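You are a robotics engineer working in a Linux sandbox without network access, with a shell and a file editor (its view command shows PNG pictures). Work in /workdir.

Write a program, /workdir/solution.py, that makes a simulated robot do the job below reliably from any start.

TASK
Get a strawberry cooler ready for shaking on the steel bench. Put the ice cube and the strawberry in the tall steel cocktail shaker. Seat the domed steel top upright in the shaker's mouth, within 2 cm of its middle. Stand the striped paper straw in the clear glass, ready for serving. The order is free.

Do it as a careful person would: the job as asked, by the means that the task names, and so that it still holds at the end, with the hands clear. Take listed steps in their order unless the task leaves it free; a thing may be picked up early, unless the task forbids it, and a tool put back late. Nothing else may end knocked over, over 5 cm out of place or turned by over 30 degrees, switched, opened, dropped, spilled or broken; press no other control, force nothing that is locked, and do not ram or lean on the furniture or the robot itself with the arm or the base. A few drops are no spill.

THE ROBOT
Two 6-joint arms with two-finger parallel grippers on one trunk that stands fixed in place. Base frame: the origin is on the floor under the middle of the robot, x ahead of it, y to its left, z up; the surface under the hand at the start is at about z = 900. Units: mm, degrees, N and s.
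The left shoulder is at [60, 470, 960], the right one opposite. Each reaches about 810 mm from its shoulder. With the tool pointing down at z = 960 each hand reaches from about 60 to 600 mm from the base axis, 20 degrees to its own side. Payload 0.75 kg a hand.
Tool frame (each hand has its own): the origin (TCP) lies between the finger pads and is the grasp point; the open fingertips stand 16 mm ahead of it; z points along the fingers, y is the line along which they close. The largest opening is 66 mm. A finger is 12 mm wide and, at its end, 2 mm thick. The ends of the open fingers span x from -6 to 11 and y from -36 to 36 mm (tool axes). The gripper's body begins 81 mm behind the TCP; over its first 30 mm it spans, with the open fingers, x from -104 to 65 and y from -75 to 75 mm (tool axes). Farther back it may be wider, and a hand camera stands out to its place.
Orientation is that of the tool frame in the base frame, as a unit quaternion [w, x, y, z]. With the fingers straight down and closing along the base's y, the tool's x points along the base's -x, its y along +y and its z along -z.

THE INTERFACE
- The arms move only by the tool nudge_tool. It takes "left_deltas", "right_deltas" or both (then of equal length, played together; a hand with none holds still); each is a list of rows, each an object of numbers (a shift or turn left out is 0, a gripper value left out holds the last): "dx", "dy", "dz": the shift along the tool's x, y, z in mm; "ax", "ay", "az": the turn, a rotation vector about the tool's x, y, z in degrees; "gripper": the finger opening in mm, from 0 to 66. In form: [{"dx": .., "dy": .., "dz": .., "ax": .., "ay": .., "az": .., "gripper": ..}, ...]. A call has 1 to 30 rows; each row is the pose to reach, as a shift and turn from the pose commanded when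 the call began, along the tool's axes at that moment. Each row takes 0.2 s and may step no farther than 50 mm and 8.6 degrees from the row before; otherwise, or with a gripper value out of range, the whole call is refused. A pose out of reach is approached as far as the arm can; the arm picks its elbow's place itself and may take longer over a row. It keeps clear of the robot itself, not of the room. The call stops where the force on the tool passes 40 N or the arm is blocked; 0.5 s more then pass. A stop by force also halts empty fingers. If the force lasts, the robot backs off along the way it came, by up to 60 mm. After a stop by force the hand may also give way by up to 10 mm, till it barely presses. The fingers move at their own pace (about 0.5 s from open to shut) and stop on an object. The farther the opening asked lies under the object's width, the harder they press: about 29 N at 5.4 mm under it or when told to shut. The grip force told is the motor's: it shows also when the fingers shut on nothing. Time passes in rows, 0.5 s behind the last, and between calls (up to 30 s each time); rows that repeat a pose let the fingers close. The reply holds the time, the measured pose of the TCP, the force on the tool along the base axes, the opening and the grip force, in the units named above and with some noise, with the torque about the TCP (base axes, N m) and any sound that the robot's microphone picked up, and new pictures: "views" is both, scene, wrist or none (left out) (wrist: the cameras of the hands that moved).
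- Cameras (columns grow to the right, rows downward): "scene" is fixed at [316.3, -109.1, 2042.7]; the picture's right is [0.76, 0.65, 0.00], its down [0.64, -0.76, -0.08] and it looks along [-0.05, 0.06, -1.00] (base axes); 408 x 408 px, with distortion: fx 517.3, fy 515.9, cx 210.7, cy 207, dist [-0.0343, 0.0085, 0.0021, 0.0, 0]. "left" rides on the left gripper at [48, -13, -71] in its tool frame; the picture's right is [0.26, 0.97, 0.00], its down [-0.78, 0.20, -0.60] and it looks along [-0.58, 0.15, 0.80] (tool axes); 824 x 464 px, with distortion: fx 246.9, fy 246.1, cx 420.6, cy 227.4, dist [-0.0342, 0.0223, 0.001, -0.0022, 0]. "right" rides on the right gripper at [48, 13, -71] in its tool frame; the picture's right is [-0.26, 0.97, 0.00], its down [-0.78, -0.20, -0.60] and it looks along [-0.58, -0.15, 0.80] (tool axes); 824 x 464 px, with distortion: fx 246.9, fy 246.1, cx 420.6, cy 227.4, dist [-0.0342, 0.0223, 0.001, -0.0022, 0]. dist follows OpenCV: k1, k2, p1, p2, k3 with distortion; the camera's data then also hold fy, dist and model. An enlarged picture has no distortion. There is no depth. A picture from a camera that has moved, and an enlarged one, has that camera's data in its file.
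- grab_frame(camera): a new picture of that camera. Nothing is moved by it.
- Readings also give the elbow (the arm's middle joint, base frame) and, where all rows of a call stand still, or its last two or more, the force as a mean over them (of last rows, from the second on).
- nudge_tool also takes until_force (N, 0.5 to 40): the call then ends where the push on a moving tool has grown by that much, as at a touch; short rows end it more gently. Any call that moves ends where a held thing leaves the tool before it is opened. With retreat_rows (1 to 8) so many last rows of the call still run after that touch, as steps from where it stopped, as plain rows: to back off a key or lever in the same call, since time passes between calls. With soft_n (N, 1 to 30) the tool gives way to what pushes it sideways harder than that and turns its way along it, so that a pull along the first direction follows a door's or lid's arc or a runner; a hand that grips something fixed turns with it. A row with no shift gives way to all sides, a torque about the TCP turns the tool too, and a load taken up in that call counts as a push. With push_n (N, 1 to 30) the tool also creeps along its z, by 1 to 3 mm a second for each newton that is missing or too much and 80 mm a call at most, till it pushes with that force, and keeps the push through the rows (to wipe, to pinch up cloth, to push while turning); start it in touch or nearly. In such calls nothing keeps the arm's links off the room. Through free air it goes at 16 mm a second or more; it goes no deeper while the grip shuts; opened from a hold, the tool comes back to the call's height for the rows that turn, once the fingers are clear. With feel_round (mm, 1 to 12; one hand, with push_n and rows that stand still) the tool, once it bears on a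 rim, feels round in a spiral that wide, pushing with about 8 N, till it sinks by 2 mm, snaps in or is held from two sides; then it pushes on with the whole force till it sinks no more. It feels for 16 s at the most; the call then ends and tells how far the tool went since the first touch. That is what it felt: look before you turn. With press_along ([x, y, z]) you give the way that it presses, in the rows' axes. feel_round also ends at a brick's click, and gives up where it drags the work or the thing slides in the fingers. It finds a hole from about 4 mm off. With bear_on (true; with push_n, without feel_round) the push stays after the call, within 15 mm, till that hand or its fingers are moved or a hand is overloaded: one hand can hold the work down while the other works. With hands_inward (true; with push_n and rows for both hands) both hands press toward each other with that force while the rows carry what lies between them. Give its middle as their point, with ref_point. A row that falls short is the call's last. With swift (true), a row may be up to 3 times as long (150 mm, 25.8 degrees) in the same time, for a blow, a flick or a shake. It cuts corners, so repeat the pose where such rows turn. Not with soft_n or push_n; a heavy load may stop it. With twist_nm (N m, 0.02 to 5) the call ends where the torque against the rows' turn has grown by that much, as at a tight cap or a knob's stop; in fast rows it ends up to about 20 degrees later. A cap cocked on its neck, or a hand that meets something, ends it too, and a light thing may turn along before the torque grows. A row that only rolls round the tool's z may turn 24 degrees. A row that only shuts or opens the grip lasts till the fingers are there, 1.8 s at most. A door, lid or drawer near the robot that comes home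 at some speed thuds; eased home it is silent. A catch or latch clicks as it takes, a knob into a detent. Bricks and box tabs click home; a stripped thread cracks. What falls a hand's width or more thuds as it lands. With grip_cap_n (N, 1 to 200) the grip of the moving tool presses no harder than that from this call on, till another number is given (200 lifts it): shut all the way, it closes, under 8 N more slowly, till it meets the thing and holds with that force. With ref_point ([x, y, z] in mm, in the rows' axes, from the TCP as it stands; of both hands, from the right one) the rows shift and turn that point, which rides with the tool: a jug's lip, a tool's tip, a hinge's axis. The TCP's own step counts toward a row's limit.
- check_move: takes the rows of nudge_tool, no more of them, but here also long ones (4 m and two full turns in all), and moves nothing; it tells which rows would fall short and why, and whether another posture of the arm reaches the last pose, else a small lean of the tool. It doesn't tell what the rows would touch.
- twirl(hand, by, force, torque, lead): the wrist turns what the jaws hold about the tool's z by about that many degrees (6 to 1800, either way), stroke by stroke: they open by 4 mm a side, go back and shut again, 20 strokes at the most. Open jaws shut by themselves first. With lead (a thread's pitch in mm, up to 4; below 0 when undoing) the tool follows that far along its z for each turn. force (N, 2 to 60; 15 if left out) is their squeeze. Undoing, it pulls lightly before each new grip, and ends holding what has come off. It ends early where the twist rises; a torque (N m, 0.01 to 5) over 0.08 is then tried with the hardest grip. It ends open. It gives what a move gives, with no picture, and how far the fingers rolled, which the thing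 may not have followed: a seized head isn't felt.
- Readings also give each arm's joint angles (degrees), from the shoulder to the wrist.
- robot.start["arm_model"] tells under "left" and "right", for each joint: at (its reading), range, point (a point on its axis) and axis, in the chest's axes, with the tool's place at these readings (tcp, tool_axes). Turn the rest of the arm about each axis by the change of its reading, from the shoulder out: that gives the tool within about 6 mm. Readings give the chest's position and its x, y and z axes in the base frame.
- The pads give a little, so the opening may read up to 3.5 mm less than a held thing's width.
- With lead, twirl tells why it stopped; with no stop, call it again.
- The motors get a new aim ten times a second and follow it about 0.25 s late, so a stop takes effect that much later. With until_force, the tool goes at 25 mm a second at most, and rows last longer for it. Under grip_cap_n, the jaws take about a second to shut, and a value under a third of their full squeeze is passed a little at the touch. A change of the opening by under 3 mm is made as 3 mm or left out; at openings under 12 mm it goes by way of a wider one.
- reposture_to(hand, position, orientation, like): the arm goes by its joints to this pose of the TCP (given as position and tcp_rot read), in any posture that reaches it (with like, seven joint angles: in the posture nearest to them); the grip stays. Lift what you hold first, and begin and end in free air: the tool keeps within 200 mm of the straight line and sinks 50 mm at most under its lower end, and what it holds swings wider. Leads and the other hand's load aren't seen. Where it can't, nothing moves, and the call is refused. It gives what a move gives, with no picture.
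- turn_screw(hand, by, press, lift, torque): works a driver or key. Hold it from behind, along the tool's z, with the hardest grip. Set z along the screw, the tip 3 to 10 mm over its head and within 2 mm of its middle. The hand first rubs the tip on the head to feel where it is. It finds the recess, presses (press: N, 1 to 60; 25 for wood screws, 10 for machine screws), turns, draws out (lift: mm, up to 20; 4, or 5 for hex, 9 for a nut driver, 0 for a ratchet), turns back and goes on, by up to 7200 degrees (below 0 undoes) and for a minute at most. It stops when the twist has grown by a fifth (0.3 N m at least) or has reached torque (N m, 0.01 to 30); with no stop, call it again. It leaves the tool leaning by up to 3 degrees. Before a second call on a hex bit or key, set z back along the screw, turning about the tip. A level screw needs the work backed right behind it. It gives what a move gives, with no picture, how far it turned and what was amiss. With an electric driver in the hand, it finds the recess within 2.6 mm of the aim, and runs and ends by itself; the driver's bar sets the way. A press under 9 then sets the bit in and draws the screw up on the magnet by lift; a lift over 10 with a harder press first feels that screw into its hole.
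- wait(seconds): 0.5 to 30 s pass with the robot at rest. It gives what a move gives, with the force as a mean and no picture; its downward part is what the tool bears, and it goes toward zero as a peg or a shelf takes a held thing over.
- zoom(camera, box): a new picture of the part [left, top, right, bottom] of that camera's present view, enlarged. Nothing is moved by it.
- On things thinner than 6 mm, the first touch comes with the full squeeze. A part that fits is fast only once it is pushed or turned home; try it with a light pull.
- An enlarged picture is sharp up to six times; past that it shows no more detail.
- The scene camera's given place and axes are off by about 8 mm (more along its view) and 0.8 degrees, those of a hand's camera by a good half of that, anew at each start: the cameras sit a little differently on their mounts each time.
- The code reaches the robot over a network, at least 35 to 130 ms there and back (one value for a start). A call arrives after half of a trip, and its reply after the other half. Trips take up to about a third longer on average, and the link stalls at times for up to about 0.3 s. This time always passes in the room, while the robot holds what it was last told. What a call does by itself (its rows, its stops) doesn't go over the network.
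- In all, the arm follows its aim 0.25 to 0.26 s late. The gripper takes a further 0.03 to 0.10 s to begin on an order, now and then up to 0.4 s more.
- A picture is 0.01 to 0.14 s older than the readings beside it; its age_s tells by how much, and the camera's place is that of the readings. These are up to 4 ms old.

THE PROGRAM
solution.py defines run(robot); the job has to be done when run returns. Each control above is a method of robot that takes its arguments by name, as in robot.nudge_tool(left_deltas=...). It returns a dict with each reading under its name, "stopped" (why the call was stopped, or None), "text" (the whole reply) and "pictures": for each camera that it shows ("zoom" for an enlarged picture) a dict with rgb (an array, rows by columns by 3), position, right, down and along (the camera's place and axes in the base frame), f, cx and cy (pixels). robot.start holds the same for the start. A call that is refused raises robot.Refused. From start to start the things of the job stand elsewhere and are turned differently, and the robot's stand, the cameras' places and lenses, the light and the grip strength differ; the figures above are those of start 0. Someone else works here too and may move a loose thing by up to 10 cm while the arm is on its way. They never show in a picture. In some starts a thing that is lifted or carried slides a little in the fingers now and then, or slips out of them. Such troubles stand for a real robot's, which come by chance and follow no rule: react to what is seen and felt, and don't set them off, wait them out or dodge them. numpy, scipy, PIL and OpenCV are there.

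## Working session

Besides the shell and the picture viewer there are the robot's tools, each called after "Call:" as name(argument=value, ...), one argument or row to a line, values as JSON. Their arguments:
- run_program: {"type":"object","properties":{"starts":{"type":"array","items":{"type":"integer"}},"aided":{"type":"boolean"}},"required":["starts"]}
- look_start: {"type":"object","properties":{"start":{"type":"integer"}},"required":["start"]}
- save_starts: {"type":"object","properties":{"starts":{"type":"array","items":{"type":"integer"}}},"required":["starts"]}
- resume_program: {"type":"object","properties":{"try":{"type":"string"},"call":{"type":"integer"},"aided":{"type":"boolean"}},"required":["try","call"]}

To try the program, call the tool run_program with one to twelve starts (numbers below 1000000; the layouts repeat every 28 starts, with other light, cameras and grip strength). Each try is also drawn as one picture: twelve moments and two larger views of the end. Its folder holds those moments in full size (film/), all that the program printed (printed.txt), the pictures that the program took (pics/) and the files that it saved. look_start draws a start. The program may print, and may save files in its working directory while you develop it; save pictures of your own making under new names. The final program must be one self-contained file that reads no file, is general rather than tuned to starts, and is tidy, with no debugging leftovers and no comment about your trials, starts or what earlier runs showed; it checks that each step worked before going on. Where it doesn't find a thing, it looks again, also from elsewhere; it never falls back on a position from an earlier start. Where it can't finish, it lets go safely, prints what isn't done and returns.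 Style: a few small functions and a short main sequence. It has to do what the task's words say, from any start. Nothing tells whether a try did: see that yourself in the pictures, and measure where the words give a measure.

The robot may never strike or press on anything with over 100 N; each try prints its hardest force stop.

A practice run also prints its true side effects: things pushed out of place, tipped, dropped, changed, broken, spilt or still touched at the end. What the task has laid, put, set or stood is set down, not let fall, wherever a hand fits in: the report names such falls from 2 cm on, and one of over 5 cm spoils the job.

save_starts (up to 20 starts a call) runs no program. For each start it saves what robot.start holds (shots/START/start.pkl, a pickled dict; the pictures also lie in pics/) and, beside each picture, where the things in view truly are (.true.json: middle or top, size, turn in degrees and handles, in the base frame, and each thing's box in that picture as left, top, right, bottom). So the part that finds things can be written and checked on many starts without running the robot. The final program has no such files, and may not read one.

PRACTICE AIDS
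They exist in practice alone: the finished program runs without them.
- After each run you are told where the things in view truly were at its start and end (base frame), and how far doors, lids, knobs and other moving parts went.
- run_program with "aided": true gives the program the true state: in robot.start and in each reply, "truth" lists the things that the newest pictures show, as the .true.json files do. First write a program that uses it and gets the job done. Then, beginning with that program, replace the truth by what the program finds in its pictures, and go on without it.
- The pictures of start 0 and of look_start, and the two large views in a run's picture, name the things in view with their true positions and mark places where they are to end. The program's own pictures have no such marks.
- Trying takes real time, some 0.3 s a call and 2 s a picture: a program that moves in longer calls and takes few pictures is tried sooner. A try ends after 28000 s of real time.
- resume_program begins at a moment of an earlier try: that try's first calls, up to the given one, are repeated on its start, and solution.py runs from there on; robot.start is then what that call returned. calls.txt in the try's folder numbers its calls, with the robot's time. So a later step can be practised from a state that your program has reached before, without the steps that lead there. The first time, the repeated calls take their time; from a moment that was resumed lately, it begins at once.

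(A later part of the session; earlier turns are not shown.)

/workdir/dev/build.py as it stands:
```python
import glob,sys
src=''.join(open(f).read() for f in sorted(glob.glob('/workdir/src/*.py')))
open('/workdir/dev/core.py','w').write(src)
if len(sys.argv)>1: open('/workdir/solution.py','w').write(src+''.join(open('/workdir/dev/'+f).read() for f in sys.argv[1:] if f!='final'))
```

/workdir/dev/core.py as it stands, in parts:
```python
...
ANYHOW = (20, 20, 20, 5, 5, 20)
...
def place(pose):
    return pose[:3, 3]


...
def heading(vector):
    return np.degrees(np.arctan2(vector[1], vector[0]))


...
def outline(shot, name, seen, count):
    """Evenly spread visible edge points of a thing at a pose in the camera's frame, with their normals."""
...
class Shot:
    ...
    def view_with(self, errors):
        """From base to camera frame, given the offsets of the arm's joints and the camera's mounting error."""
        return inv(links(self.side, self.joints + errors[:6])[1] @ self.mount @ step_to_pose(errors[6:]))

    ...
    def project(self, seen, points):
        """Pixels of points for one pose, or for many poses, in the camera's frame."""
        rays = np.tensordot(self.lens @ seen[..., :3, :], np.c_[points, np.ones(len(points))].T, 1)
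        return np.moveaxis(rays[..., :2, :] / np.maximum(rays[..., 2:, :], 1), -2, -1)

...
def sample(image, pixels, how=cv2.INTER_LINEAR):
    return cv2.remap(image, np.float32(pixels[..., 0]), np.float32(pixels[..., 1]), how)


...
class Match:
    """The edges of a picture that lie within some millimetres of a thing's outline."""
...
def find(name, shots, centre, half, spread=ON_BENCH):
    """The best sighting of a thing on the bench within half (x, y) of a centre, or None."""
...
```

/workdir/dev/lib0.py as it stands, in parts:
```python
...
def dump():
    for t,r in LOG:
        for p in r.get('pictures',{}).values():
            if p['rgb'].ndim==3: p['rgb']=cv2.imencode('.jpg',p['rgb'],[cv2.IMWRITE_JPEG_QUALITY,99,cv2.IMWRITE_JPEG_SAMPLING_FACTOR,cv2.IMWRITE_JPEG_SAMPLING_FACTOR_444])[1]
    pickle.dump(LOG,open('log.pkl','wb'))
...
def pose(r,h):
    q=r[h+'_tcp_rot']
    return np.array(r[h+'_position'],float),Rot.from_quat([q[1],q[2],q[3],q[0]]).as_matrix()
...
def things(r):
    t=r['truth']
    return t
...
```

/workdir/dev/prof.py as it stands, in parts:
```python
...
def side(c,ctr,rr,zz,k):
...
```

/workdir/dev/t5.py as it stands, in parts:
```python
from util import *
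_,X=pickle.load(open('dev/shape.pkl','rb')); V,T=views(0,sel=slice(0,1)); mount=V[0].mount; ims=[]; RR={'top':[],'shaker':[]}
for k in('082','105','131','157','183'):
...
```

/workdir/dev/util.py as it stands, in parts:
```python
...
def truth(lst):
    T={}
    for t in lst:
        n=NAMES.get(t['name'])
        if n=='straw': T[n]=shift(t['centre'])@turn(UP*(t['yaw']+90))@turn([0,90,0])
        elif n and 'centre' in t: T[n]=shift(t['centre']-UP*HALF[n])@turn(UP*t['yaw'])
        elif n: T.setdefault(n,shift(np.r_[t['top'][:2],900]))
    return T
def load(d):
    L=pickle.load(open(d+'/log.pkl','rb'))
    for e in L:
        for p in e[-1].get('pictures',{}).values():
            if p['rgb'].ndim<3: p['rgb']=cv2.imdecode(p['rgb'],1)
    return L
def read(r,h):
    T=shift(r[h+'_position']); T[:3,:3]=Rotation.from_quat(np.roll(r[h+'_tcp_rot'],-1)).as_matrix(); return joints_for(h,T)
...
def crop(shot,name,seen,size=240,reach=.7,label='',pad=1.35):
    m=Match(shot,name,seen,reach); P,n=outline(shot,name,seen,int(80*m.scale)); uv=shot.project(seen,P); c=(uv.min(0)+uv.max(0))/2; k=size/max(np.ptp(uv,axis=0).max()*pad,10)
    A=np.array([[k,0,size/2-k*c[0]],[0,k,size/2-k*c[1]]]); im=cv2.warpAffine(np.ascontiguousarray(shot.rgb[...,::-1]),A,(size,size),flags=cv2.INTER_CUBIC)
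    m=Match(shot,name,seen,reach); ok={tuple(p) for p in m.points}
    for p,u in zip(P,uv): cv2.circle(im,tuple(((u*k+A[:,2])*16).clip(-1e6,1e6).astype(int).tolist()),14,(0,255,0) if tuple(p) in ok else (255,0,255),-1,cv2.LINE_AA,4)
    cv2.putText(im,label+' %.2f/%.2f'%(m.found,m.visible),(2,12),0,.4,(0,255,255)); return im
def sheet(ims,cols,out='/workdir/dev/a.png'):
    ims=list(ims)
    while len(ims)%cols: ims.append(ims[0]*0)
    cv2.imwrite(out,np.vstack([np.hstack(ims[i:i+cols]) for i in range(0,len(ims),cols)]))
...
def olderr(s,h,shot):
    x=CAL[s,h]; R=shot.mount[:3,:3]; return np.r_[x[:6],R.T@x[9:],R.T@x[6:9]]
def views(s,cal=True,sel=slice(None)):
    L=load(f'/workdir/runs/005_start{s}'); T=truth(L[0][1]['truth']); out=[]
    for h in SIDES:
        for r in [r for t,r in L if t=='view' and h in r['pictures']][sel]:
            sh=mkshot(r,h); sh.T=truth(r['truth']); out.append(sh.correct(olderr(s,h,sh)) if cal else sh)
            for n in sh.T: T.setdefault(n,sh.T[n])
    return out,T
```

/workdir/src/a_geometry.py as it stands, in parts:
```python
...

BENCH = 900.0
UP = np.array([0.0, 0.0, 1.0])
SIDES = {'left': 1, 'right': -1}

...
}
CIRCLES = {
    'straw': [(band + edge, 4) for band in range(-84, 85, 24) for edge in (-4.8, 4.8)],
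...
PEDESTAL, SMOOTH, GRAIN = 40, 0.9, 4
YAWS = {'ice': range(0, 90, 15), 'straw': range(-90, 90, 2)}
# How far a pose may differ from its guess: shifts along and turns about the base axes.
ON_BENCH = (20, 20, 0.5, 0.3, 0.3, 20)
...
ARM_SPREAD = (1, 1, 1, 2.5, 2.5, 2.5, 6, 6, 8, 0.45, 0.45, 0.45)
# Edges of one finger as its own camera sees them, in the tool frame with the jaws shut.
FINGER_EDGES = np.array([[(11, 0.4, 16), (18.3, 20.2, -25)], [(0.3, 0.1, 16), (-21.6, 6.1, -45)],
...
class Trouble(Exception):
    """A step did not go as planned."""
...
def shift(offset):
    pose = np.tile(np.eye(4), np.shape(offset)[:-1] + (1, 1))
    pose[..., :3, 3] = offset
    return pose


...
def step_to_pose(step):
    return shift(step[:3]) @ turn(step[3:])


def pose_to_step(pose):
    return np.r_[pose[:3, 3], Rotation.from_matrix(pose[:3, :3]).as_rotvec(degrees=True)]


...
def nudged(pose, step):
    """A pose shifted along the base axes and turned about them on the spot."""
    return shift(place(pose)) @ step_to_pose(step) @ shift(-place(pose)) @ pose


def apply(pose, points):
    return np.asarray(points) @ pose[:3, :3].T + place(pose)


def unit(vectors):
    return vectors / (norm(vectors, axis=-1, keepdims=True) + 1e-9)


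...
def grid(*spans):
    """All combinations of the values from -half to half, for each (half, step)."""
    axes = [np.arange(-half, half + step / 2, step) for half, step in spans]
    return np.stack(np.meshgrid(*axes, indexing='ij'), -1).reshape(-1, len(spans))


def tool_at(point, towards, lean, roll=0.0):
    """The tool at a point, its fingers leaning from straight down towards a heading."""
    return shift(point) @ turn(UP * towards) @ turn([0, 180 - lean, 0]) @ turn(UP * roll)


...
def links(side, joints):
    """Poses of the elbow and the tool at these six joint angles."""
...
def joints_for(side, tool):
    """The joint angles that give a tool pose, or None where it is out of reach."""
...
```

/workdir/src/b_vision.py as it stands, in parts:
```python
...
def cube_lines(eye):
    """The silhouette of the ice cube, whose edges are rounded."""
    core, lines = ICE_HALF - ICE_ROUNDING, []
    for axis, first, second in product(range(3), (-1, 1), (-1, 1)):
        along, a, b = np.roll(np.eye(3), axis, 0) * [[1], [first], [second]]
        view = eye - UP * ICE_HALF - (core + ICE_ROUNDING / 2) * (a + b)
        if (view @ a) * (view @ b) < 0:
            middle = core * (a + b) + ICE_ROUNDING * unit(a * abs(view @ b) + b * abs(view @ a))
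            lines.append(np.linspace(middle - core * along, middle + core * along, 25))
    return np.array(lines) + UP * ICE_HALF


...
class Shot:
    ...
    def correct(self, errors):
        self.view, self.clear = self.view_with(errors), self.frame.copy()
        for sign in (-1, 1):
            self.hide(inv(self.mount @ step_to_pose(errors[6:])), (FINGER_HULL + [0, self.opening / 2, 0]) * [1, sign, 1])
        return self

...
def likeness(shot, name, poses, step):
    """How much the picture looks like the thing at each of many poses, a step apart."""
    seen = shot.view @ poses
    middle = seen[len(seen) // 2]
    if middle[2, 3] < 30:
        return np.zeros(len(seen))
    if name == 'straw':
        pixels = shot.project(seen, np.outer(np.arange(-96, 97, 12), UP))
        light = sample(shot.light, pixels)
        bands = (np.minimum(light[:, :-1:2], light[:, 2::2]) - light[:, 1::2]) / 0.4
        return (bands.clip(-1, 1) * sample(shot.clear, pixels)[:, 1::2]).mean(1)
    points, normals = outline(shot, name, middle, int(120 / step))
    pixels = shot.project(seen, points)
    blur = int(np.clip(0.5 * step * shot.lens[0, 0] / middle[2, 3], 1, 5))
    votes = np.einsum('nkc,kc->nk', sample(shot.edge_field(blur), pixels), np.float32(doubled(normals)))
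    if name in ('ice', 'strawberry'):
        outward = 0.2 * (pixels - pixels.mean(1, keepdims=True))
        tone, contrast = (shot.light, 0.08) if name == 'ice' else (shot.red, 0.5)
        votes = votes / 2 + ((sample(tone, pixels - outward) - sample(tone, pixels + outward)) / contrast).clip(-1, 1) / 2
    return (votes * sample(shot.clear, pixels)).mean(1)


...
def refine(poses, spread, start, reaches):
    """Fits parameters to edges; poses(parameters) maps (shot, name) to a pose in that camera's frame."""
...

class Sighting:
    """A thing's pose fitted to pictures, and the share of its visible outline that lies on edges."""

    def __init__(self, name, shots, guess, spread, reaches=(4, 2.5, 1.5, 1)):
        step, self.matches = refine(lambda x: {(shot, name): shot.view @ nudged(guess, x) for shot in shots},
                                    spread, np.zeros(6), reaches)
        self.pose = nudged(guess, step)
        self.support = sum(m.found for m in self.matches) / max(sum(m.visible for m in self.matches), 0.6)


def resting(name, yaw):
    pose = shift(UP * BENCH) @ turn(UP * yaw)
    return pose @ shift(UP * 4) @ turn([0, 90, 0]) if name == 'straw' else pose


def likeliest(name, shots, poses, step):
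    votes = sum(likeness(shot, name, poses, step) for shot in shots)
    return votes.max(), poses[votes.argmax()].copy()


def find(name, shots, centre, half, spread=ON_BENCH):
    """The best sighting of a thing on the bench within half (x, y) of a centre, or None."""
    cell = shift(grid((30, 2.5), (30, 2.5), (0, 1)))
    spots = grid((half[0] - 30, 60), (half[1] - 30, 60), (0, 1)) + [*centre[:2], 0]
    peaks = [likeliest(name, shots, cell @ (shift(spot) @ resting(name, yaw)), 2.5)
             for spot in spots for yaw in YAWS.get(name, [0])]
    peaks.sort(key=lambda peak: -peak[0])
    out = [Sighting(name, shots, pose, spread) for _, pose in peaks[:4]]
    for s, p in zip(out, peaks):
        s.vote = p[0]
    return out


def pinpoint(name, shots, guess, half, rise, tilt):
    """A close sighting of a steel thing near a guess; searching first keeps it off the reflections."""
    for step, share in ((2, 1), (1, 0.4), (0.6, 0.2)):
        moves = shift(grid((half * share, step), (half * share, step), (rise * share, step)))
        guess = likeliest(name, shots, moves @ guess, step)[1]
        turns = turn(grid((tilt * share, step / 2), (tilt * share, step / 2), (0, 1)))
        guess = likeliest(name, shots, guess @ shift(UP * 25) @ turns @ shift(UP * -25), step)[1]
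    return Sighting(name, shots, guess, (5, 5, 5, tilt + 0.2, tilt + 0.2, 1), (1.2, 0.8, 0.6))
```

```bash
cd /workdir && cat > dev/t2.py <<'E'
from util import *
for s in (0,2,4,9,15):
    V,T=views(s,sel=slice(0,6))
    for n in ('ice','strawberry','straw','top'):
        t=time.time(); out=find(n,V,place(T['straw'])+[50,-80,0],(150,360)) if n!='straw' else find(n,V,place(T['straw'])+[5,-8,0],(60,60))
        print(s,n,'%.1fs'%(time.time()-t),' | '.join('v%.2f s%.2f d%.1f'%(o.vote,o.support,norm(place(o.pose)-place(T[n]))) for o in out))
# single uncalibrated views
for s in (2,15):
    V,T=views(s,cal=False,sel=slice(0,6))
    for sh in V:
        true=sh.view_with(olderr(s,sh.side,sh)); line=''
        t=time.time()
        for n in('straw','strawberry','shaker','ice'):
            o=max(find(n,[sh],place(T[n])+[10,10,0],(90,90),ANYHOW),key=lambda o:o.support)
            P=np.array([[0,0,0.],[0,0,30]]); uv=sh.project(true@T[n],P); e=norm(uv-sh.project(sh.view@o.pose,P),axis=1).max()
            line+=' | %s v%.2f s%.2f e%5.1f'%(n[:6],o.vote,o.support,e)
        print(s,sh.side[0],'%.1fs'%(time.time()-t),line)
E
python3 dev/t2.py
```

```text
0 ice 6.8s v7.68 s0.96 d0.7 | v7.55 s0.96 d0.7 | v6.53 s0.96 d0.7 | v6.28 s0.97 d0.7
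0 strawberry 1.5s v6.87 s0.90 d0.3 | v3.67 s0.90 d0.3 | v2.55 s0.47 d179.3 | v2.00 s0.29 d163.2
0 straw 1.5s v6.34 s0.67 d1.1 | v6.34 s0.67 d1.1 | v6.25 s0.66 d1.1 | v6.25 s0.66 d1.1
0 top 1.5s v3.41 s0.52 d1.0 | v3.21 s0.18 d264.8 | v3.02 s0.22 d264.6 | v2.40 s0.24 d459.8
2 ice 6.5s v7.45 s0.90 d0.7 | v6.76 s0.90 d0.7 | v6.56 s0.90 d0.7 | v5.18 s0.90 d0.7
2 strawberry 1.5s v8.37 s0.76 d0.6 | v2.22 s0.42 d92.2 | v1.61 s0.29 d129.6 | v1.59 s0.17 d128.6
2 straw 1.5s v8.25 s0.68 d0.7 | v8.04 s0.68 d0.7 | v8.03 s0.67 d0.7 | v8.01 s0.68 d0.7
2 top 1.4s v4.18 s0.48 d0.8 | v3.39 s0.50 d1.4 | v2.99 s0.17 d198.3 | v2.93 s0.19 d201.2
4 ice 6.7s v8.22 s0.74 d0.7 | v7.76 s0.74 d0.6 | v7.02 s0.75 d0.7 | v6.02 s0.74 d0.6
4 strawberry 1.6s v10.20 s0.88 d0.6 | v2.11 s0.26 d62.6 | v1.49 s0.25 d69.2 | v1.45 s0.36 d215.9
4 straw 1.5s v7.75 s0.70 d0.8 | v7.62 s0.70 d0.8 | v7.50 s0.70 d0.8 | v7.49 s0.70 d0.7
4 top 1.4s v4.48 s0.47 d0.4 | v3.30 s0.21 d189.1 | v3.01 s0.18 d189.6 | v2.42 s0.27 d14.7
9 ice 6.7s v7.27 s0.61 d1.0 | v6.93 s0.62 d0.8 | v6.39 s0.61 d0.9 | v5.50 s0.61 d1.1
9 strawberry 1.4s v8.50 s0.89 d0.3 | v4.89 s0.33 d6.4 | v1.92 s0.32 d100.7 | v1.75 s0.31 d267.4
9 straw 1.5s v9.62 s0.71 d0.9 | v9.62 s0.71 d0.9 | v9.50 s0.71 d0.9 | v9.50 s0.71 d0.9
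9 top 1.4s v4.01 s0.51 d0.5 | v3.98 s0.51 d0.5 | v2.49 s0.16 d296.9 | v2.47 s0.25 d459.4
15 ice 6.9s v5.08 s0.95 d0.7 | v4.94 s0.94 d0.7 | v4.25 s0.95 d0.7 | v4.00 s0.96 d0.9
15 strawberry 1.5s v8.61 s0.85 d0.6 | v2.13 s0.17 d8.0 | v1.77 s0.54 d112.2 | v1.63 s0.26 d69.8
15 straw 1.4s v9.69 s0.70 d0.9 | v9.62 s0.69 d0.9 | v9.57 s0.69 d0.9 | v9.57 s0.69 d0.9
15 top 1.5s v2.71 s0.21 d191.3 | v2.50 s0.55 d1.6 | v2.01 s0.11 d206.5 | v1.85 s0.16 d342.6
2 l 0.6s  | straw v0.75 s0.87 e  0.9 | strawb v0.64 s0.93 e  1.7 | shaker v0.27 s0.36 e 73.1 | ice v0.94 s1.00 e  1.7
2 l 0.6s  | straw v1.00 s0.81 e  0.7 | strawb v0.95 s0.60 e  1.9 | shaker v0.29 s0.39 e  1.4 | ice v0.54 s0.54 e 74.0
2 l 0.6s  | straw v1.00 s0.81 e  1.0 | strawb v0.90 s0.94 e  1.4 | shaker v0.61 s0.61 e  0.7 | ice v0.50 s0.55 e 83.9
2 l 0.6s  | straw v0.63 s0.64 e 24.7 | strawb v0.91 s0.81 e  0.8 | shaker v0.61 s0.76 e  1.0 | ice v0.97 s1.00 e  0.9
2 l 0.6s  | straw v0.49 s0.78 e 30.0 | strawb v0.39 s0.53 e  3.0 | shaker v0.26 s0.46 e  1.4 | ice v0.32 s0.23 e233.3
2 l 0.6s  | straw v0.75 s0.63 e 70.6 | strawb v0.93 s0.75 e  1.0 | shaker v0.35 s0.38 e 83.3 | ice v0.85 s1.00 e  1.8
2 r 0.6s  | straw v0.88 s0.71 e 19.8 | strawb v0.92 s0.95 e  1.3 | shaker v0.52 s0.76 e  0.7 | ice v0.94 s1.00 e  1.5
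2 r 0.6s  | straw v1.00 s0.69 e  1.2 | strawb v0.94 s0.81 e  1.6 | shaker v0.55 s0.72 e  0.5 | ice v0.89 s1.00 e  1.0
2 r 0.6s  | straw v0.38 s0.59 e 39.3 | strawb v0.14 s0.45 e165.6 | shaker v0.54 s0.81 e  2.3 | ice v0.35 s0.28 e165.1
2 r 0.6s  | straw v0.75 s0.72 e 22.9 | strawb v0.92 s0.74 e  0.7 | shaker v0.30 s0.40 e  4.3 | ice v0.90 s0.99 e  1.3
2 r 0.5s  | straw v0.63 s0.44 e 20.6 | strawb v0.16 s0.40 e117.5 | shaker v0.65 s0.78 e  1.4 | ice v0.93 s1.00 e  1.2
2 r 0.6s  | straw v1.00 s0.68 e  0.5 | strawb v0.88 s0.78 e  0.8 | shaker v0.61 s0.80 e  0.5 | ice v0.84 s0.81 e  1.0
15 l 0.5s  | straw v0.88 s0.86 e 25.0 | strawb v0.24 s0.34 e 66.8 | shaker v0.69 s0.76 e  0.9 | ice v0.63 s0.79 e 32.8
15 l 0.5s  | straw v0.75 s0.78 e 26.5 | strawb v0.75 s0.51 e  0.6 | shaker v0.52 s0.59 e  0.8 | ice v0.60 s0.56 e 53.8
15 l 0.5s  | straw v1.00 s0.76 e  1.0 | strawb v0.90 s0.82 e  0.4 | shaker v0.73 s0.82 e  1.1 | ice v0.61 s0.54 e 36.1
15 l 0.5s  | straw v0.75 s0.81 e 24.7 | strawb v0.96 s0.93 e  0.9 | shaker v0.33 s0.37 e  1.5 | ice v1.00 s1.00 e  0.6
15 l 0.5s  | straw v0.75 s0.90 e  0.9 | strawb v0.95 s0.75 e  0.7 | shaker v0.75 s0.57 e  1.0 | ice v0.57 s0.59 e 38.9
15 l 0.5s  | straw v0.75 s0.85 e  1.4 | strawb v0.95 s0.78 e  0.4 | shaker v0.30 s0.30 e 72.1 | ice v0.95 s0.95 e  2.1
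15 r 0.5s  | straw v1.00 s0.79 e  1.0 | strawb v0.93 s0.93 e  1.3 | shaker v0.43 s0.60 e  0.5 | ice v0.98 s1.00 e  1.0
15 r 0.6s  | straw v1.00 s0.74 e  0.9 | strawb v0.97 s0.60 e  1.9 | shaker v0.55 s0.51 e  6.3 | ice v0.58 s0.36 e176.8
15 r 0.6s  | straw v0.63 s0.59 e 31.9 | strawb v0.90 s0.89 e  0.9 | shaker v0.31 s0.40 e  4.7 | ice v0.97 s1.00 e  1.2
15 r 0.6s  | straw v0.48 s0.36 e102.9 | strawb v0.95 s0.84 e  0.5 | shaker v0.37 s0.45 e  1.1 | ice v0.95 s1.00 e  1.0
15 r 0.6s  | straw v1.00 s0.69 e  1.4 | strawb v0.90 s0.99 e  1.9 | shaker v0.41 s0.57 e  2.0 | ice v0.48 s0.37 e141.5
15 r 0.6s  | straw v0.89 s0.74 e 17.4 | strawb v0.96 s0.97 e  1.4 | shaker v0.46 s0.54 e  0.5 | ice v0.97 s1.00 e  0.5
```

```bash
cd /workdir && python3 - <<'E'
s=open('src/b_vision.py').read()
a=s.index('class Sighting'); b=s.index('def resting')
s=s[:a]+'''class Sighting:
    """A thing's pose fitted to pictures, and how well they bear it out, from 0 to 1."""

    def __init__(self, name, shots, guess, spread, reaches=(4, 2.5, 1.5, 1)):
        step, matches = refine(lambda x: {(shot, name): shot.view @ nudged(guess, x) for shot in shots},
                               spread, np.zeros(6), reaches)
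        self.pose = nudged(guess, step)
        self.visible = sum(match.visible for match in matches)
        evidence = sum(match.found + likeness(match.shot, name, self.pose[None], 2.5)[0] for match in matches)
        self.score = evidence / 2 / max(self.visible, 0.7)
        self.sure = self.score > SURE[name]


'''+s[b:]
a=s.index('def find'); b=s.index('def pinpoint')
s=s[:a]+'''def find(name, shots, centre, half, spread=ON_BENCH):
    """The best sighting of a thing on the bench within half (x, y) of a centre."""
    cell = shift(grid((30, 2.5), (30, 2.5), (0, 1)))
    spots = grid((half[0] - 30, 60), (half[1] - 30, 60), (0, 1)) + [*centre[:2], 0]
    peaks = [likeliest(name, shots, cell @ (shift(spot) @ resting(name, yaw)), 2.5)
             for spot in spots for yaw in YAWS.get(name, [0])]
    peaks.sort(key=lambda peak: -peak[0])
    return max((Sighting(name, shots, pose, spread) for votes, pose in peaks[:6] if votes >= peaks[0][0] - 0.15 * len(shots)),
               key=lambda sighting: sighting.score)


'''+s[b:]
open('src/b_vision.py','w').write(s)
s=open('src/a_geometry.py').read()
s=s.replace("YAWS = {","SURE = {'straw': 0.6, 'strawberry': 0.6, 'ice': 0.62, 'shaker': 0.45, 'top': 0.38, 'glass': 0.42}\nYAWS = {")
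a=s.index('# Edges of one finger'); b=s.index('FINGER_HULL')
s=s[:a]+'# Corners of one finger in the tool frame, with the jaws shut.\n'+s[b:]
open('src/a_geometry.py','w').write(s)
E
cat > src/c_calib.py <<'E'


# ---------------------------------------------------------------- calibration

def errors_by_side(x):
    return dict(zip(SIDES, x[:24].reshape(2, 12)))


def views_with(shots, x):
    return {shot: shot.view_with(errors_by_side(x)[shot.side]) for shot in shots}


def rough_errors(shots, centre):
    """The errors of both arms that make the sightings in single pictures point at the same places."""
    marks = ('strawberry', 'ice', 'shaker', 'top', 'glass')
    spots = {}
    for shot, name in product(shots, marks):
        sighting = find(name, [shot], centre, WORK_AREA, ANYHOW)
        if sighting.score > SURE[name] + 0.1:
            spots[shot, name] = middle(name, sighting.pose)
    if len(spots) < len(shots):
        raise Trouble('too little was seen of the things on the bench')
    guesses = {name: np.median([spot for (_, other), spot in spots.items() if other == name], 0) for _, name in spots}
    spread = np.array(ARM_SPREAD * 2 + (40, 40) * len(guesses))

    def misfit(x):
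        views = views_with(shots, x)
        places = {name: middle(name, shift([*(guesses[name][:2] + step), BENCH]))
                  for name, step in zip(guesses, x[24:].reshape(-1, 2))}
        gaps = 200 * np.array([unit(apply(views[shot], places[name])) - unit(apply(shot.view, spot))
                               for (shot, name), spot in spots.items()])
        return np.r_[(gaps.T / (1 + (gaps ** 2).sum(1) / 4) ** 0.35).ravel(), x / spread]
    return least_squares(misfit, 0 * spread, x_scale=spread, method='lm').x[:24]


def fine_errors(shots, things, rough):
    """The errors of both arms that make the things' outlines fit all pictures at once."""
    def poses(x):
        moved = {name: nudged(things[name], np.insert(step, 2, np.zeros(3)))
                 for name, step in zip(things, x[24:].reshape(-1, 3))}
        return {(shot, name): view @ moved[name] for shot, view in views_with(shots, x).items() for name in things}
    spread = ARM_SPREAD * 2 + (20, 20, 3) * len(things)
    return refine(poses, spread, np.r_[rough, np.zeros(3 * len(things))], (4, 2.5, 1.5, 1.2))[0]
E
python3 - <<'E'
s=open('/workdir/src/a_geometry.py').read()
s=s.replace("BENCH = 900.0\n","BENCH = 900.0\nWORK_AREA = (180, 360)\n")
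s=s.replace('''def unit(vectors):''','''def middle(name, pose):
    return apply(pose, UP * HEIGHTS[name] / 2)


def unit(vectors):''')
s=s.replace("CIRCLES = {","HEIGHTS = {'straw': 0, 'strawberry': 32, 'ice': 24, 'shaker': 142, 'top': 93, 'glass': 98}\nCIRCLES = {")
open('/workdir/src/a_geometry.py','w').write(s)
s=open('/workdir/src/b_vision.py').read()
s=s.replace("middle = core * (a + b)","centre = core * (a + b)").replace("np.linspace(middle - core * along, middle + core * along, 25)","np.linspace(centre - core * along, centre + core * along, 25)")
s=s.replace("middle = seen[len(seen) // 2]","typical = seen[len(seen) // 2]").replace("middle[2, 3]","typical[2, 3]").replace("name, middle, int","name, typical, int")
open('/workdir/src/b_vision.py','w').write(s)
E
cat > dev/t6.py <<'E'
from util import *
_,X=pickle.load(open('dev/shape.pkl','rb'))
def report(x,s,V,T):
    if s not in X: return ''
    o=''
    for h,sh in(('left',V[0]),('right',V[-1])):
        q=joints_for(h,tool_at(place(T['straw'])+[-50,-100*(h=='right'),10],-20*SIDES[h],25)); a,b=errors_by_side(x)[h],errors_by_side(X[s])[h]
        d=pose_to_step(inv(links(h,q+a[:6])[1])@links(h,q+b[:6])[1]); rel=apply(sh.mount@step_to_pose(a[6:])@inv(sh.mount@step_to_pose(b[6:])),[0,0,50])-[0,0,50]
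        o+=' %s tool %s rel %s'%(h[0],d,rel)
    return o
for s in (0,2,4,9,15,13):
  for sel in(slice(0,6),slice(5,11)):
    V,T=views(s,cal=False,sel=sel); t=time.time(); c=place(T['straw'])+[50,-80,0]
    x=rough_errors(V,c); print(s,'%.0fs'%(time.time()-t),report(x,s,V,T))
    [sh.correct(errors_by_side(x)[sh.side]) for sh in V]
    S={n:find(n,V,c,WORK_AREA) if n!='straw' else find(n,V,place(T[n])+[5,5,0],(60,60)) for n in T}
    print('   ',' '.join('%s %.2f d%.1f'%(n,o.score,norm(place(o.pose)-place(T[n]))) for n,o in S.items()))
    x=fine_errors(V,{n:o.pose for n,o in S.items() if o.sure},x); print('  %.0fs'%(time.time()-t),report(x,s,V,T))
E
python3 dev/t6.py
```

```text
0 16s  l tool [ 1.3 -4.8  2.4  0.  -0.5  1. ] rel [1.  0.5 0.9] r tool [ 0.7 -1.6 -0.4 -0.   0.1  0.6] rel [ 0.5  0.3 -1.6]
    ice 0.97 d2.0 shaker 0.71 d3.6 strawberry 0.87 d0.5 top 0.52 d1.8 straw 0.80 d3.2 glass 0.55 d2.7
  34s  l tool [ 0.5 -2.2 -0.1  0.2 -0.1  0.1] rel [ 0.7  0.5 -0.1] r tool [ 0.3 -2.5 -1.1  0.1  0.   0.1] rel [-0.4  0.3 -0.7]
0 16s  l tool [ 2.3 -2.9  0.  -0.2  0.  -0. ] rel [ 1.  -0.4  2.9] r tool [ 2.5  0.1 -1.4 -0.2 -0.1 -0.4] rel [-0.1 -0.2  0.6]
    ice 1.01 d0.9 shaker 0.71 d1.5 strawberry 0.90 d1.7 top 0.57 d1.7 straw 0.81 d2.8 glass 0.58 d3.4
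  32s  l tool [ 0.4  0.4  0.5  0.1  0.2 -0.2] rel [0.8 0.3 2.2] r tool [ 0.6 -0.2 -1.9 -0.1 -0.1 -0.3] rel [ 0.1  0.6 -0.1]
2 15s  l tool [ 0.6 -3.1  2.8 -0.1 -0.   0.6] rel [ 0.8 -0.1  3.1] r tool [-2.5 -2.4 -0.6  0.   0.3  1.2] rel [-1.5  0.4 -2.8]
    ice 0.92 d0.6 shaker 0.69 d3.4 strawberry 0.88 d1.7 top 0.54 d2.3 straw 0.81 d1.7 glass 0.64 d3.4
  31s  l tool [ 0.7 -5.5  1.1  0.4 -0.2  0.8] rel [ 1.7 -0.1  1.5] r tool [-3.3 -5.2 -2.1  0.5  0.3  1.6] rel [-2.6  0.6 -3.7]
2 14s  l tool [ 1.3 -3.4  1.5  0.1  0.2  0.3] rel [ 1.4 -0.5  1.3] r tool [-1.  -3.  -0.8  0.2  0.3  1.1] rel [-2.   0.3 -2.6]
    ice 0.88 d3.3 shaker 0.70 d5.3 strawberry 0.90 d3.7 top 0.53 d5.0 straw 0.85 d3.2 glass 0.61 d4.7
  30s  l tool [-0.3 -3.4  0.5  0.4 -0.1  0.2] rel [ 1.3 -0.2  0.1] r tool [-1.3 -4.  -1.2  0.3  0.2  1. ] rel [-0.7  1.8 -1.7]
4 15s  l tool [-0.2 -0.1  0.6 -0.4 -0.   0.2] rel [ 1.1 -1.7  2.3] r tool [-1.9 -0.4  1.8 -0.3  0.2  0.3] rel [ 0.8  0.7 -1.2]
    ice 0.83 d3.9 shaker 0.67 d2.8 strawberry 0.93 d4.1 top 0.54 d5.1 straw 0.81 d3.0 glass 0.62 d4.7
  31s  l tool [-0.4 -2.   1.9  0.1 -0.4  0.7] rel [ 3.2 -1.   3.2] r tool [-3.  -2.2  1.1  0.1 -0.2 -0.1] rel [ 0.8  1.7 -1.3]
4 16s  l tool [-2.4  2.6  1.2 -0.5  0.3  0.1] rel [0.5 0.  2.4] r tool [-2.1 -1.2  2.   0.2  0.3  0.1] rel [ 0.8 -0.8 -0. ]
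    ice 0.79 d1.6 shaker 0.68 d0.3 strawberry 0.92 d1.7 top 0.50 d2.6 straw 0.78 d2.3 glass 0.62 d3.6
  34s  l tool [-1.5  0.7  0.   0.1 -0.1  0.2] rel [ 1.8 -0.3  0.6] r tool [-2.6 -1.7  1.2  0.3  0.1  0.2] rel [ 0.  -0.9 -1.2]
9 17s  l tool [-5.8  7.2 -2.8 -1.1  0.1 -0.1] rel [-1.4  0.7  0.7] r tool [ 3.8  4.3  1.6 -0.6  0.  -0.5] rel [0.9 0.  3.8]
    ice 0.73 d8.2 shaker 0.64 d7.4 strawberry 0.90 d6.6 top 0.51 d6.3 straw 0.74 d8.3 glass 0.55 d11.0
  34s  l tool [-1.5  2.2 -3.  -0.2 -0.3  0.2] rel [ 0.  -0.6 -1.6] r tool [ 0.3  0.2 -0.2 -0.3 -0.   0.3] rel [-0.2 -1.1  0.4]
9 17s  l tool [-3.5  1.5  1.4 -0.1 -0.   0.3] rel [ 1.3 -0.6 -2. ] r tool [ 1.9 -0.1  1.6  0.  -0.2 -0.6] rel [0.7 1.1 4. ]
    ice 0.45 d336.8 shaker 0.75 d3.8 strawberry 0.81 d3.9 top 0.48 d4.5 straw 0.78 d2.3 glass 0.56 d4.9
  35s  l tool [-0.6  0.4 -0.5  0.1 -0.3  0.3] rel [0.1 0.3 1.2] r tool [ 0.9 -0.1 -0.6 -0.1 -0.3 -0.4] rel [0.2 1.6 1. ]
15 15s  l tool [ 1.9  1.2 -0.6  0.2  0.6  0. ] rel [3.3 1.  2.4] r tool [ 1.  -2.1 -1.4  0.1  0.4  0.7] rel [-2.5  0.4 -1.2]
    ice 0.95 d5.2 shaker 0.71 d4.3 strawberry 0.90 d4.2 top 0.59 d5.4 straw 0.81 d4.1 glass 0.56 d3.7
  33s  l tool [ 0.4 -2.3 -1.3  0.3  0.  -0. ] rel [1.4 1.  0.1] r tool [-0.7 -1.4 -1.1  0.4  0.2  0.3] rel [-2.1  1.  -0.7]
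15 16s  l tool [ 2.  -1.5  0.5  0.1  0.2  0.7] rel [ 3.6 -0.1  3.6] r tool [ 0.2 -2.9 -0.9  0.3  0.3  0.7] rel [-1.7  0.4 -2. ]
    ice 0.98 d4.6 shaker 0.69 d4.7 strawberry 0.91 d3.3 top 0.59 d4.7 straw 0.80 d2.9 glass 0.58 d2.6
  33s  l tool [ 1.7 -2.1  0.4  0.2  0.1  0.3] rel [2.5 0.5 3.2] r tool [ 0.2 -3.6 -2.5  0.2  0.2  0.5] rel [-1.3  0.2 -2.4]
13 16s 
    ice 0.41 d238.2 shaker 0.43 d4.4 strawberry 0.90 d5.7 top 0.54 d5.1 straw 0.72 d3.5 glass 0.60 d2.1
  34s 
13 18s 
    ice 0.36 d240.1 shaker 0.41 d76.9 strawberry 0.89 d5.3 top 0.48 d5.2 straw 0.66 d4.2 glass 0.52 d2.3
  38s 
```

```bash
cd /workdir && cat > dev/t1.py <<'E'
from util import *
ims=[]
for s in(13,9):
    V,T=views(s,cal=False,sel=slice(3,11)); c=place(T['straw'])+[50,-80,0]; x=rough_errors(V,c); [sh.correct(errors_by_side(x)[sh.side]) for sh in V]
    n='ice'; o=Sighting(n,V,T[n],ON_BENCH); print(s,place(T[n]),c,pose_to_step(inv(T[n])@o.pose),o.score,o.visible)
    for sh in V: ims.append(crop(sh,n,sh.view@o.pose,size=150,label=str(s),reach=.8,pad=3))
sheet(ims,8)
for s in range(28):
    T=truth(sum([ (lambda j:j if isinstance(j,list) else j['things'])(json.load(open(f))) for f in glob.glob(f'shots/{s}/pics/*.true.json')],[]))
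    print(s,'%.0f'%heading(T['straw'][:,2]),' '.join('%s %d,%d'%(n[:6],*place(T[n])[:2]) for n in sorted(T)))
E
python3 dev/t1.py
```

```text
13 [333. -18. 900.] [427. -25. 904.] [-1.2  1.2  0.4 -0.1  0.   0. ] 0.3593268988296402 7.715844976407455
9 [ 308. -213.  900.] [418. -78. 904.] [-2.4  1.   0.5 -0.1  0.1 -0.9] 0.8527631092427382 6.7
0 -3 glass 439,130 ice 451,-231 shaker 448,-79 straw 332,4 strawb 287,-161 top 321,-303
1 -3 glass 422,91 ice 345,-280 shaker 435,-88 straw 319,-4 strawb 305,-108 top 447,-336
2 3 glass 409,125 ice 285,-88 shaker 433,-48 straw 300,43 strawb 294,3 top 332,-215
3 2 glass 436,111 ice 313,-134 shaker 428,-79 straw 333,35 strawb 325,-76 top 378,-226
4 5 glass 425,178 ice 348,-112 shaker 483,-66 straw 348,45 strawb 397,-72 top 416,-236
5 -2 glass 385,127 ice 264,-289 shaker 437,-84 straw 321,10 strawb 304,-79 top 316,-198
6 5 glass 422,185 ice 393,-133 shaker 474,-89 straw 326,27 strawb 335,-110 top 463,-260
7 -3 glass 549,98 ice 457,-216 shaker 619,-139 straw 508,1 strawb 493,-142 top 606,-266
8 -5 glass 477,95 ice 434,-204 shaker 518,-133 straw 414,17 strawb 423,-135 top 465,-365
9 -6 glass 502,143 ice 308,-213 shaker 489,-112 straw 368,2 strawb 408,-205 top 398,-318
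10 1 glass 358,193 ice 327,-143 shaker 433,-130 straw 312,51 strawb 287,-62 top 331,-285
11 6 glass 371,129 ice 404,15 shaker 505,1 straw 349,60 strawb 453,-103 top 405,-211
12 1 glass 366,150 ice 289,-159 shaker 361,-56 straw 289,21 strawb 286,-58 top 335,-336
13 -1 glass 442,156 ice 333,-18 shaker 509,-82 straw 377,55 strawb 341,-164 top 474,-223
14 1 glass 388,115 ice 389,-231 shaker 418,-54 straw 334,53 strawb 311,-54 top 476,-331
15 -3 glass 444,127 ice 474,-166 shaker 500,-78 straw 383,17 strawb 412,-75 top 380,-217
16 -6 glass 418,39 ice 281,-225 shaker 372,-196 straw 329,-50 strawb 295,-100 top 304,-329
17 5 glass 437,164 ice 450,-252 shaker 508,-4 straw 357,51 strawb 426,-20 top 523,-254
18 -6 glass 555,134 ice 363,-318 shaker 542,-103 straw 412,1 strawb 469,-82 top 470,-216
19 -7 glass 516,119 ice 368,-211 shaker 519,-182 straw 418,-29 strawb 433,-165 top 485,-344
20 0 glass 496,175 ice 343,-250 shaker 467,-44 straw 366,49 strawb 349,-153 top 472,-253
21 -1 glass 380,110 ice 421,-250 shaker 408,-109 straw 317,2 strawb 274,-202 top 370,-385
22 -3 glass 540,161 ice 503,-298 shaker 602,-129 straw 489,16 strawb 443,-169 top 609,-360
23 0 glass 617,178 ice 472,-241 shaker 581,-8 straw 475,56 strawb 500,99 top 538,-152
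24 4 glass 351,163 ice 311,-44 shaker 492,-26 straw 343,43 strawb 317,-149 top 503,-169
25 6 glass 359,201 ice 291,-40 shaker 408,-63 straw 315,78 strawb 327,-93 top 477,-210
26 -6 glass 494,72 ice 460,-53 shaker 542,-109 straw 405,-10 strawb 442,-104 top 475,-297
27 1 glass 396,147 ice 380,-279 shaker 404,-56 straw 322,17 strawb 294,-63 top 464,-291
```

View /workdir/dev/a.png

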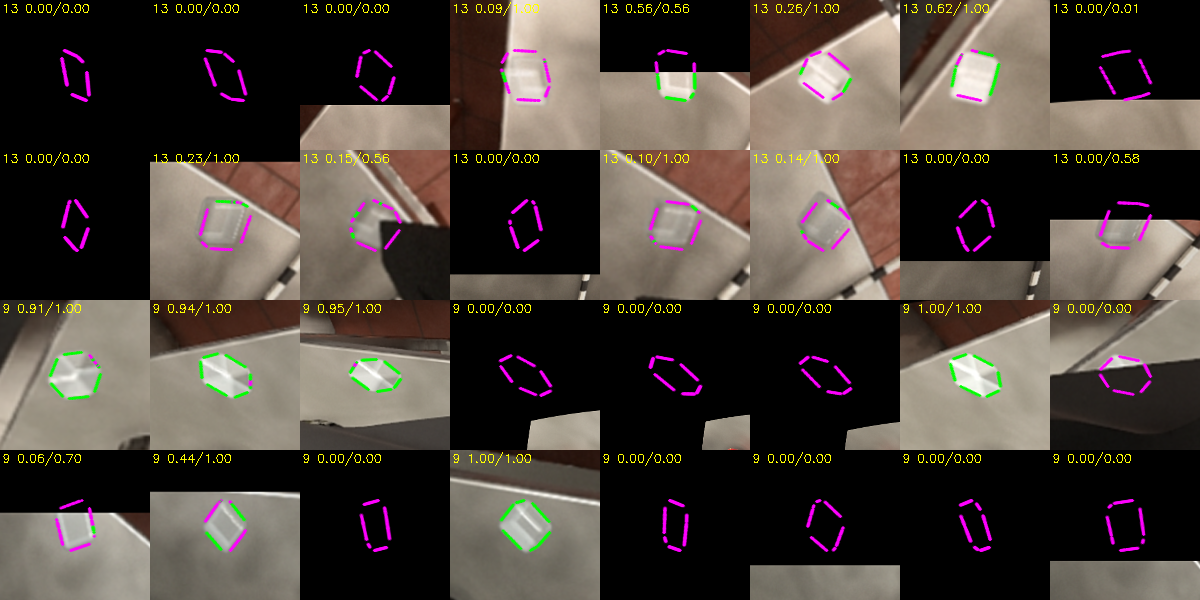

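```bash
cd /workdir && python3 - <<'E'
import sys; sys.path.insert(0,'dev')
from util import *
for s in(0,2,4,9,13,15):
  L=pickle.load(open(f'runs/005_start{s}/log.pkl','rb')); last={}
  for i,(t,r) in enumerate(L):
    for n,P in truth(r.get('truth',[])).items():
        if n in last and norm(place(P)-place(last[n]))>2: print(s,i,t,n,place(last[n]),place(P),heading(last[n][:,0]),heading(P[:,0]),r.get('time'),r.get('right_position'),r.get('left_position'))
        last[n]=P
E
```

```text
13 18 view shaker [509. -82. 900.] [565. -35. 900.] -109.0 -113.0 27.9 [410.2, -113.7, 1105.8] [299.9, 469.9, 1157.5]
13 19 x shaker [565. -35. 900.] [569. -32. 900.] -113.0 -113.0 30.3 [303.4, -294.5, 1185.6] [299.9, 469.8, 1157.5]
```

```bash
cd /workdir && cat > dev/t7.py <<'E'
from util import *
_,X=pickle.load(open('dev/shape.pkl','rb'))
if 13 not in X:
    V,T=views(13,cal=False); T.pop('shaker'); x=rough_errors(V,place(T['straw'])+[50,-80,0]); [sh.correct(errors_by_side(x)[sh.side]) for sh in V]
    S={n:Sighting(n,V,T[n],ON_BENCH).pose for n in T}; x=fine_errors(V,S,x); X[13]=x; pickle.dump((_,X),open('dev/shape.pkl','wb'))
for s in X:
    V,T=views(s,cal=False); [sh.correct(errors_by_side(X[s])[sh.side]) for sh in V]; o=Sighting('ice',V,T['ice'],ON_BENCH); D=[]
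    for sh in V:
        m=Match(sh,'ice',sh.view@o.pose,.8)
        if m.visible<1: continue
        P,n=outline(sh,'ice',sh.view@o.pose,48); uv=sh.project(sh.view@o.pose,P)[None]; out=.2*(uv-uv.mean(1)); c=cv2.GaussianBlur(np.log(sh.rgb.astype('f4')+40),(0,0),.9)
        d=(sample(c,uv-out)-sample(c,uv+out))[0]*100; l=d.mean(1); b=d@[-1,.3,.7]
        D.append('%s %.0f±%.0f/%.1f±%.1f f%.1f'%(sh.side[0],np.median(l),l.std(),np.median(b),b.std(),m.found))
    print(s,round(o.score,2),' | '.join(D[::2]))
E
python3 dev/t7.py
```

```text
0 1.01 l 34±9/4.9±0.6 f1.0 | r 49±11/6.6±0.7 f1.0 | r 54±12/7.8±0.9 f1.0 | r 49±8/6.5±0.6 f1.0 | r 49±10/6.4±0.8 f1.0
2 0.9 l 30±9/6.9±1.0 f0.9 | l 21±9/6.4±0.9 f1.0 | l 24±8/6.6±1.1 f1.0 | l 24±6/6.1±0.7 f1.0 | r 22±9/5.7±1.2 f1.0 | r 25±8/5.6±1.1 f1.0 | r 21±10/5.2±1.1 f0.9
4 0.85 l 18±5/7.4±1.6 f1.0 | l 25±7/6.3±1.2 f0.7 | l 22±6/6.1±1.1 f0.8 | r 22±7/5.7±1.1 f1.0 | r 13±9/5.9±0.9 f0.6 | r 11±6/5.1±0.9 f0.3 | r 13±9/6.2±1.2 f0.4 | r 14±6/5.7±0.7 f0.6
9 0.78 l 24±9/7.2±1.3 f0.9 | l 22±10/6.7±1.4 f0.9 | l 21±10/6.8±1.6 f0.9 | r 10±7/5.0±0.9 f0.5 | r 17±6/5.3±1.0 f0.5
15 0.96 l 43±7/6.8±0.8 f1.0 | r 47±11/5.8±0.9 f0.9 | r 38±10/5.4±0.7 f1.0 | r 41±11/5.3±0.8 f1.0 | r 43±11/5.6±0.8 f1.0 | r 51±14/6.4±1.3 f0.8
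13 0.64 l 20±7/5.9±1.2 f0.9 | l 8±44/6.2±10.7 f0.4 | l 33±7/8.0±1.5 f0.9 | r 4±12/5.7±2.9 f0.7 | r -7±17/5.3±6.1 f0.6
```

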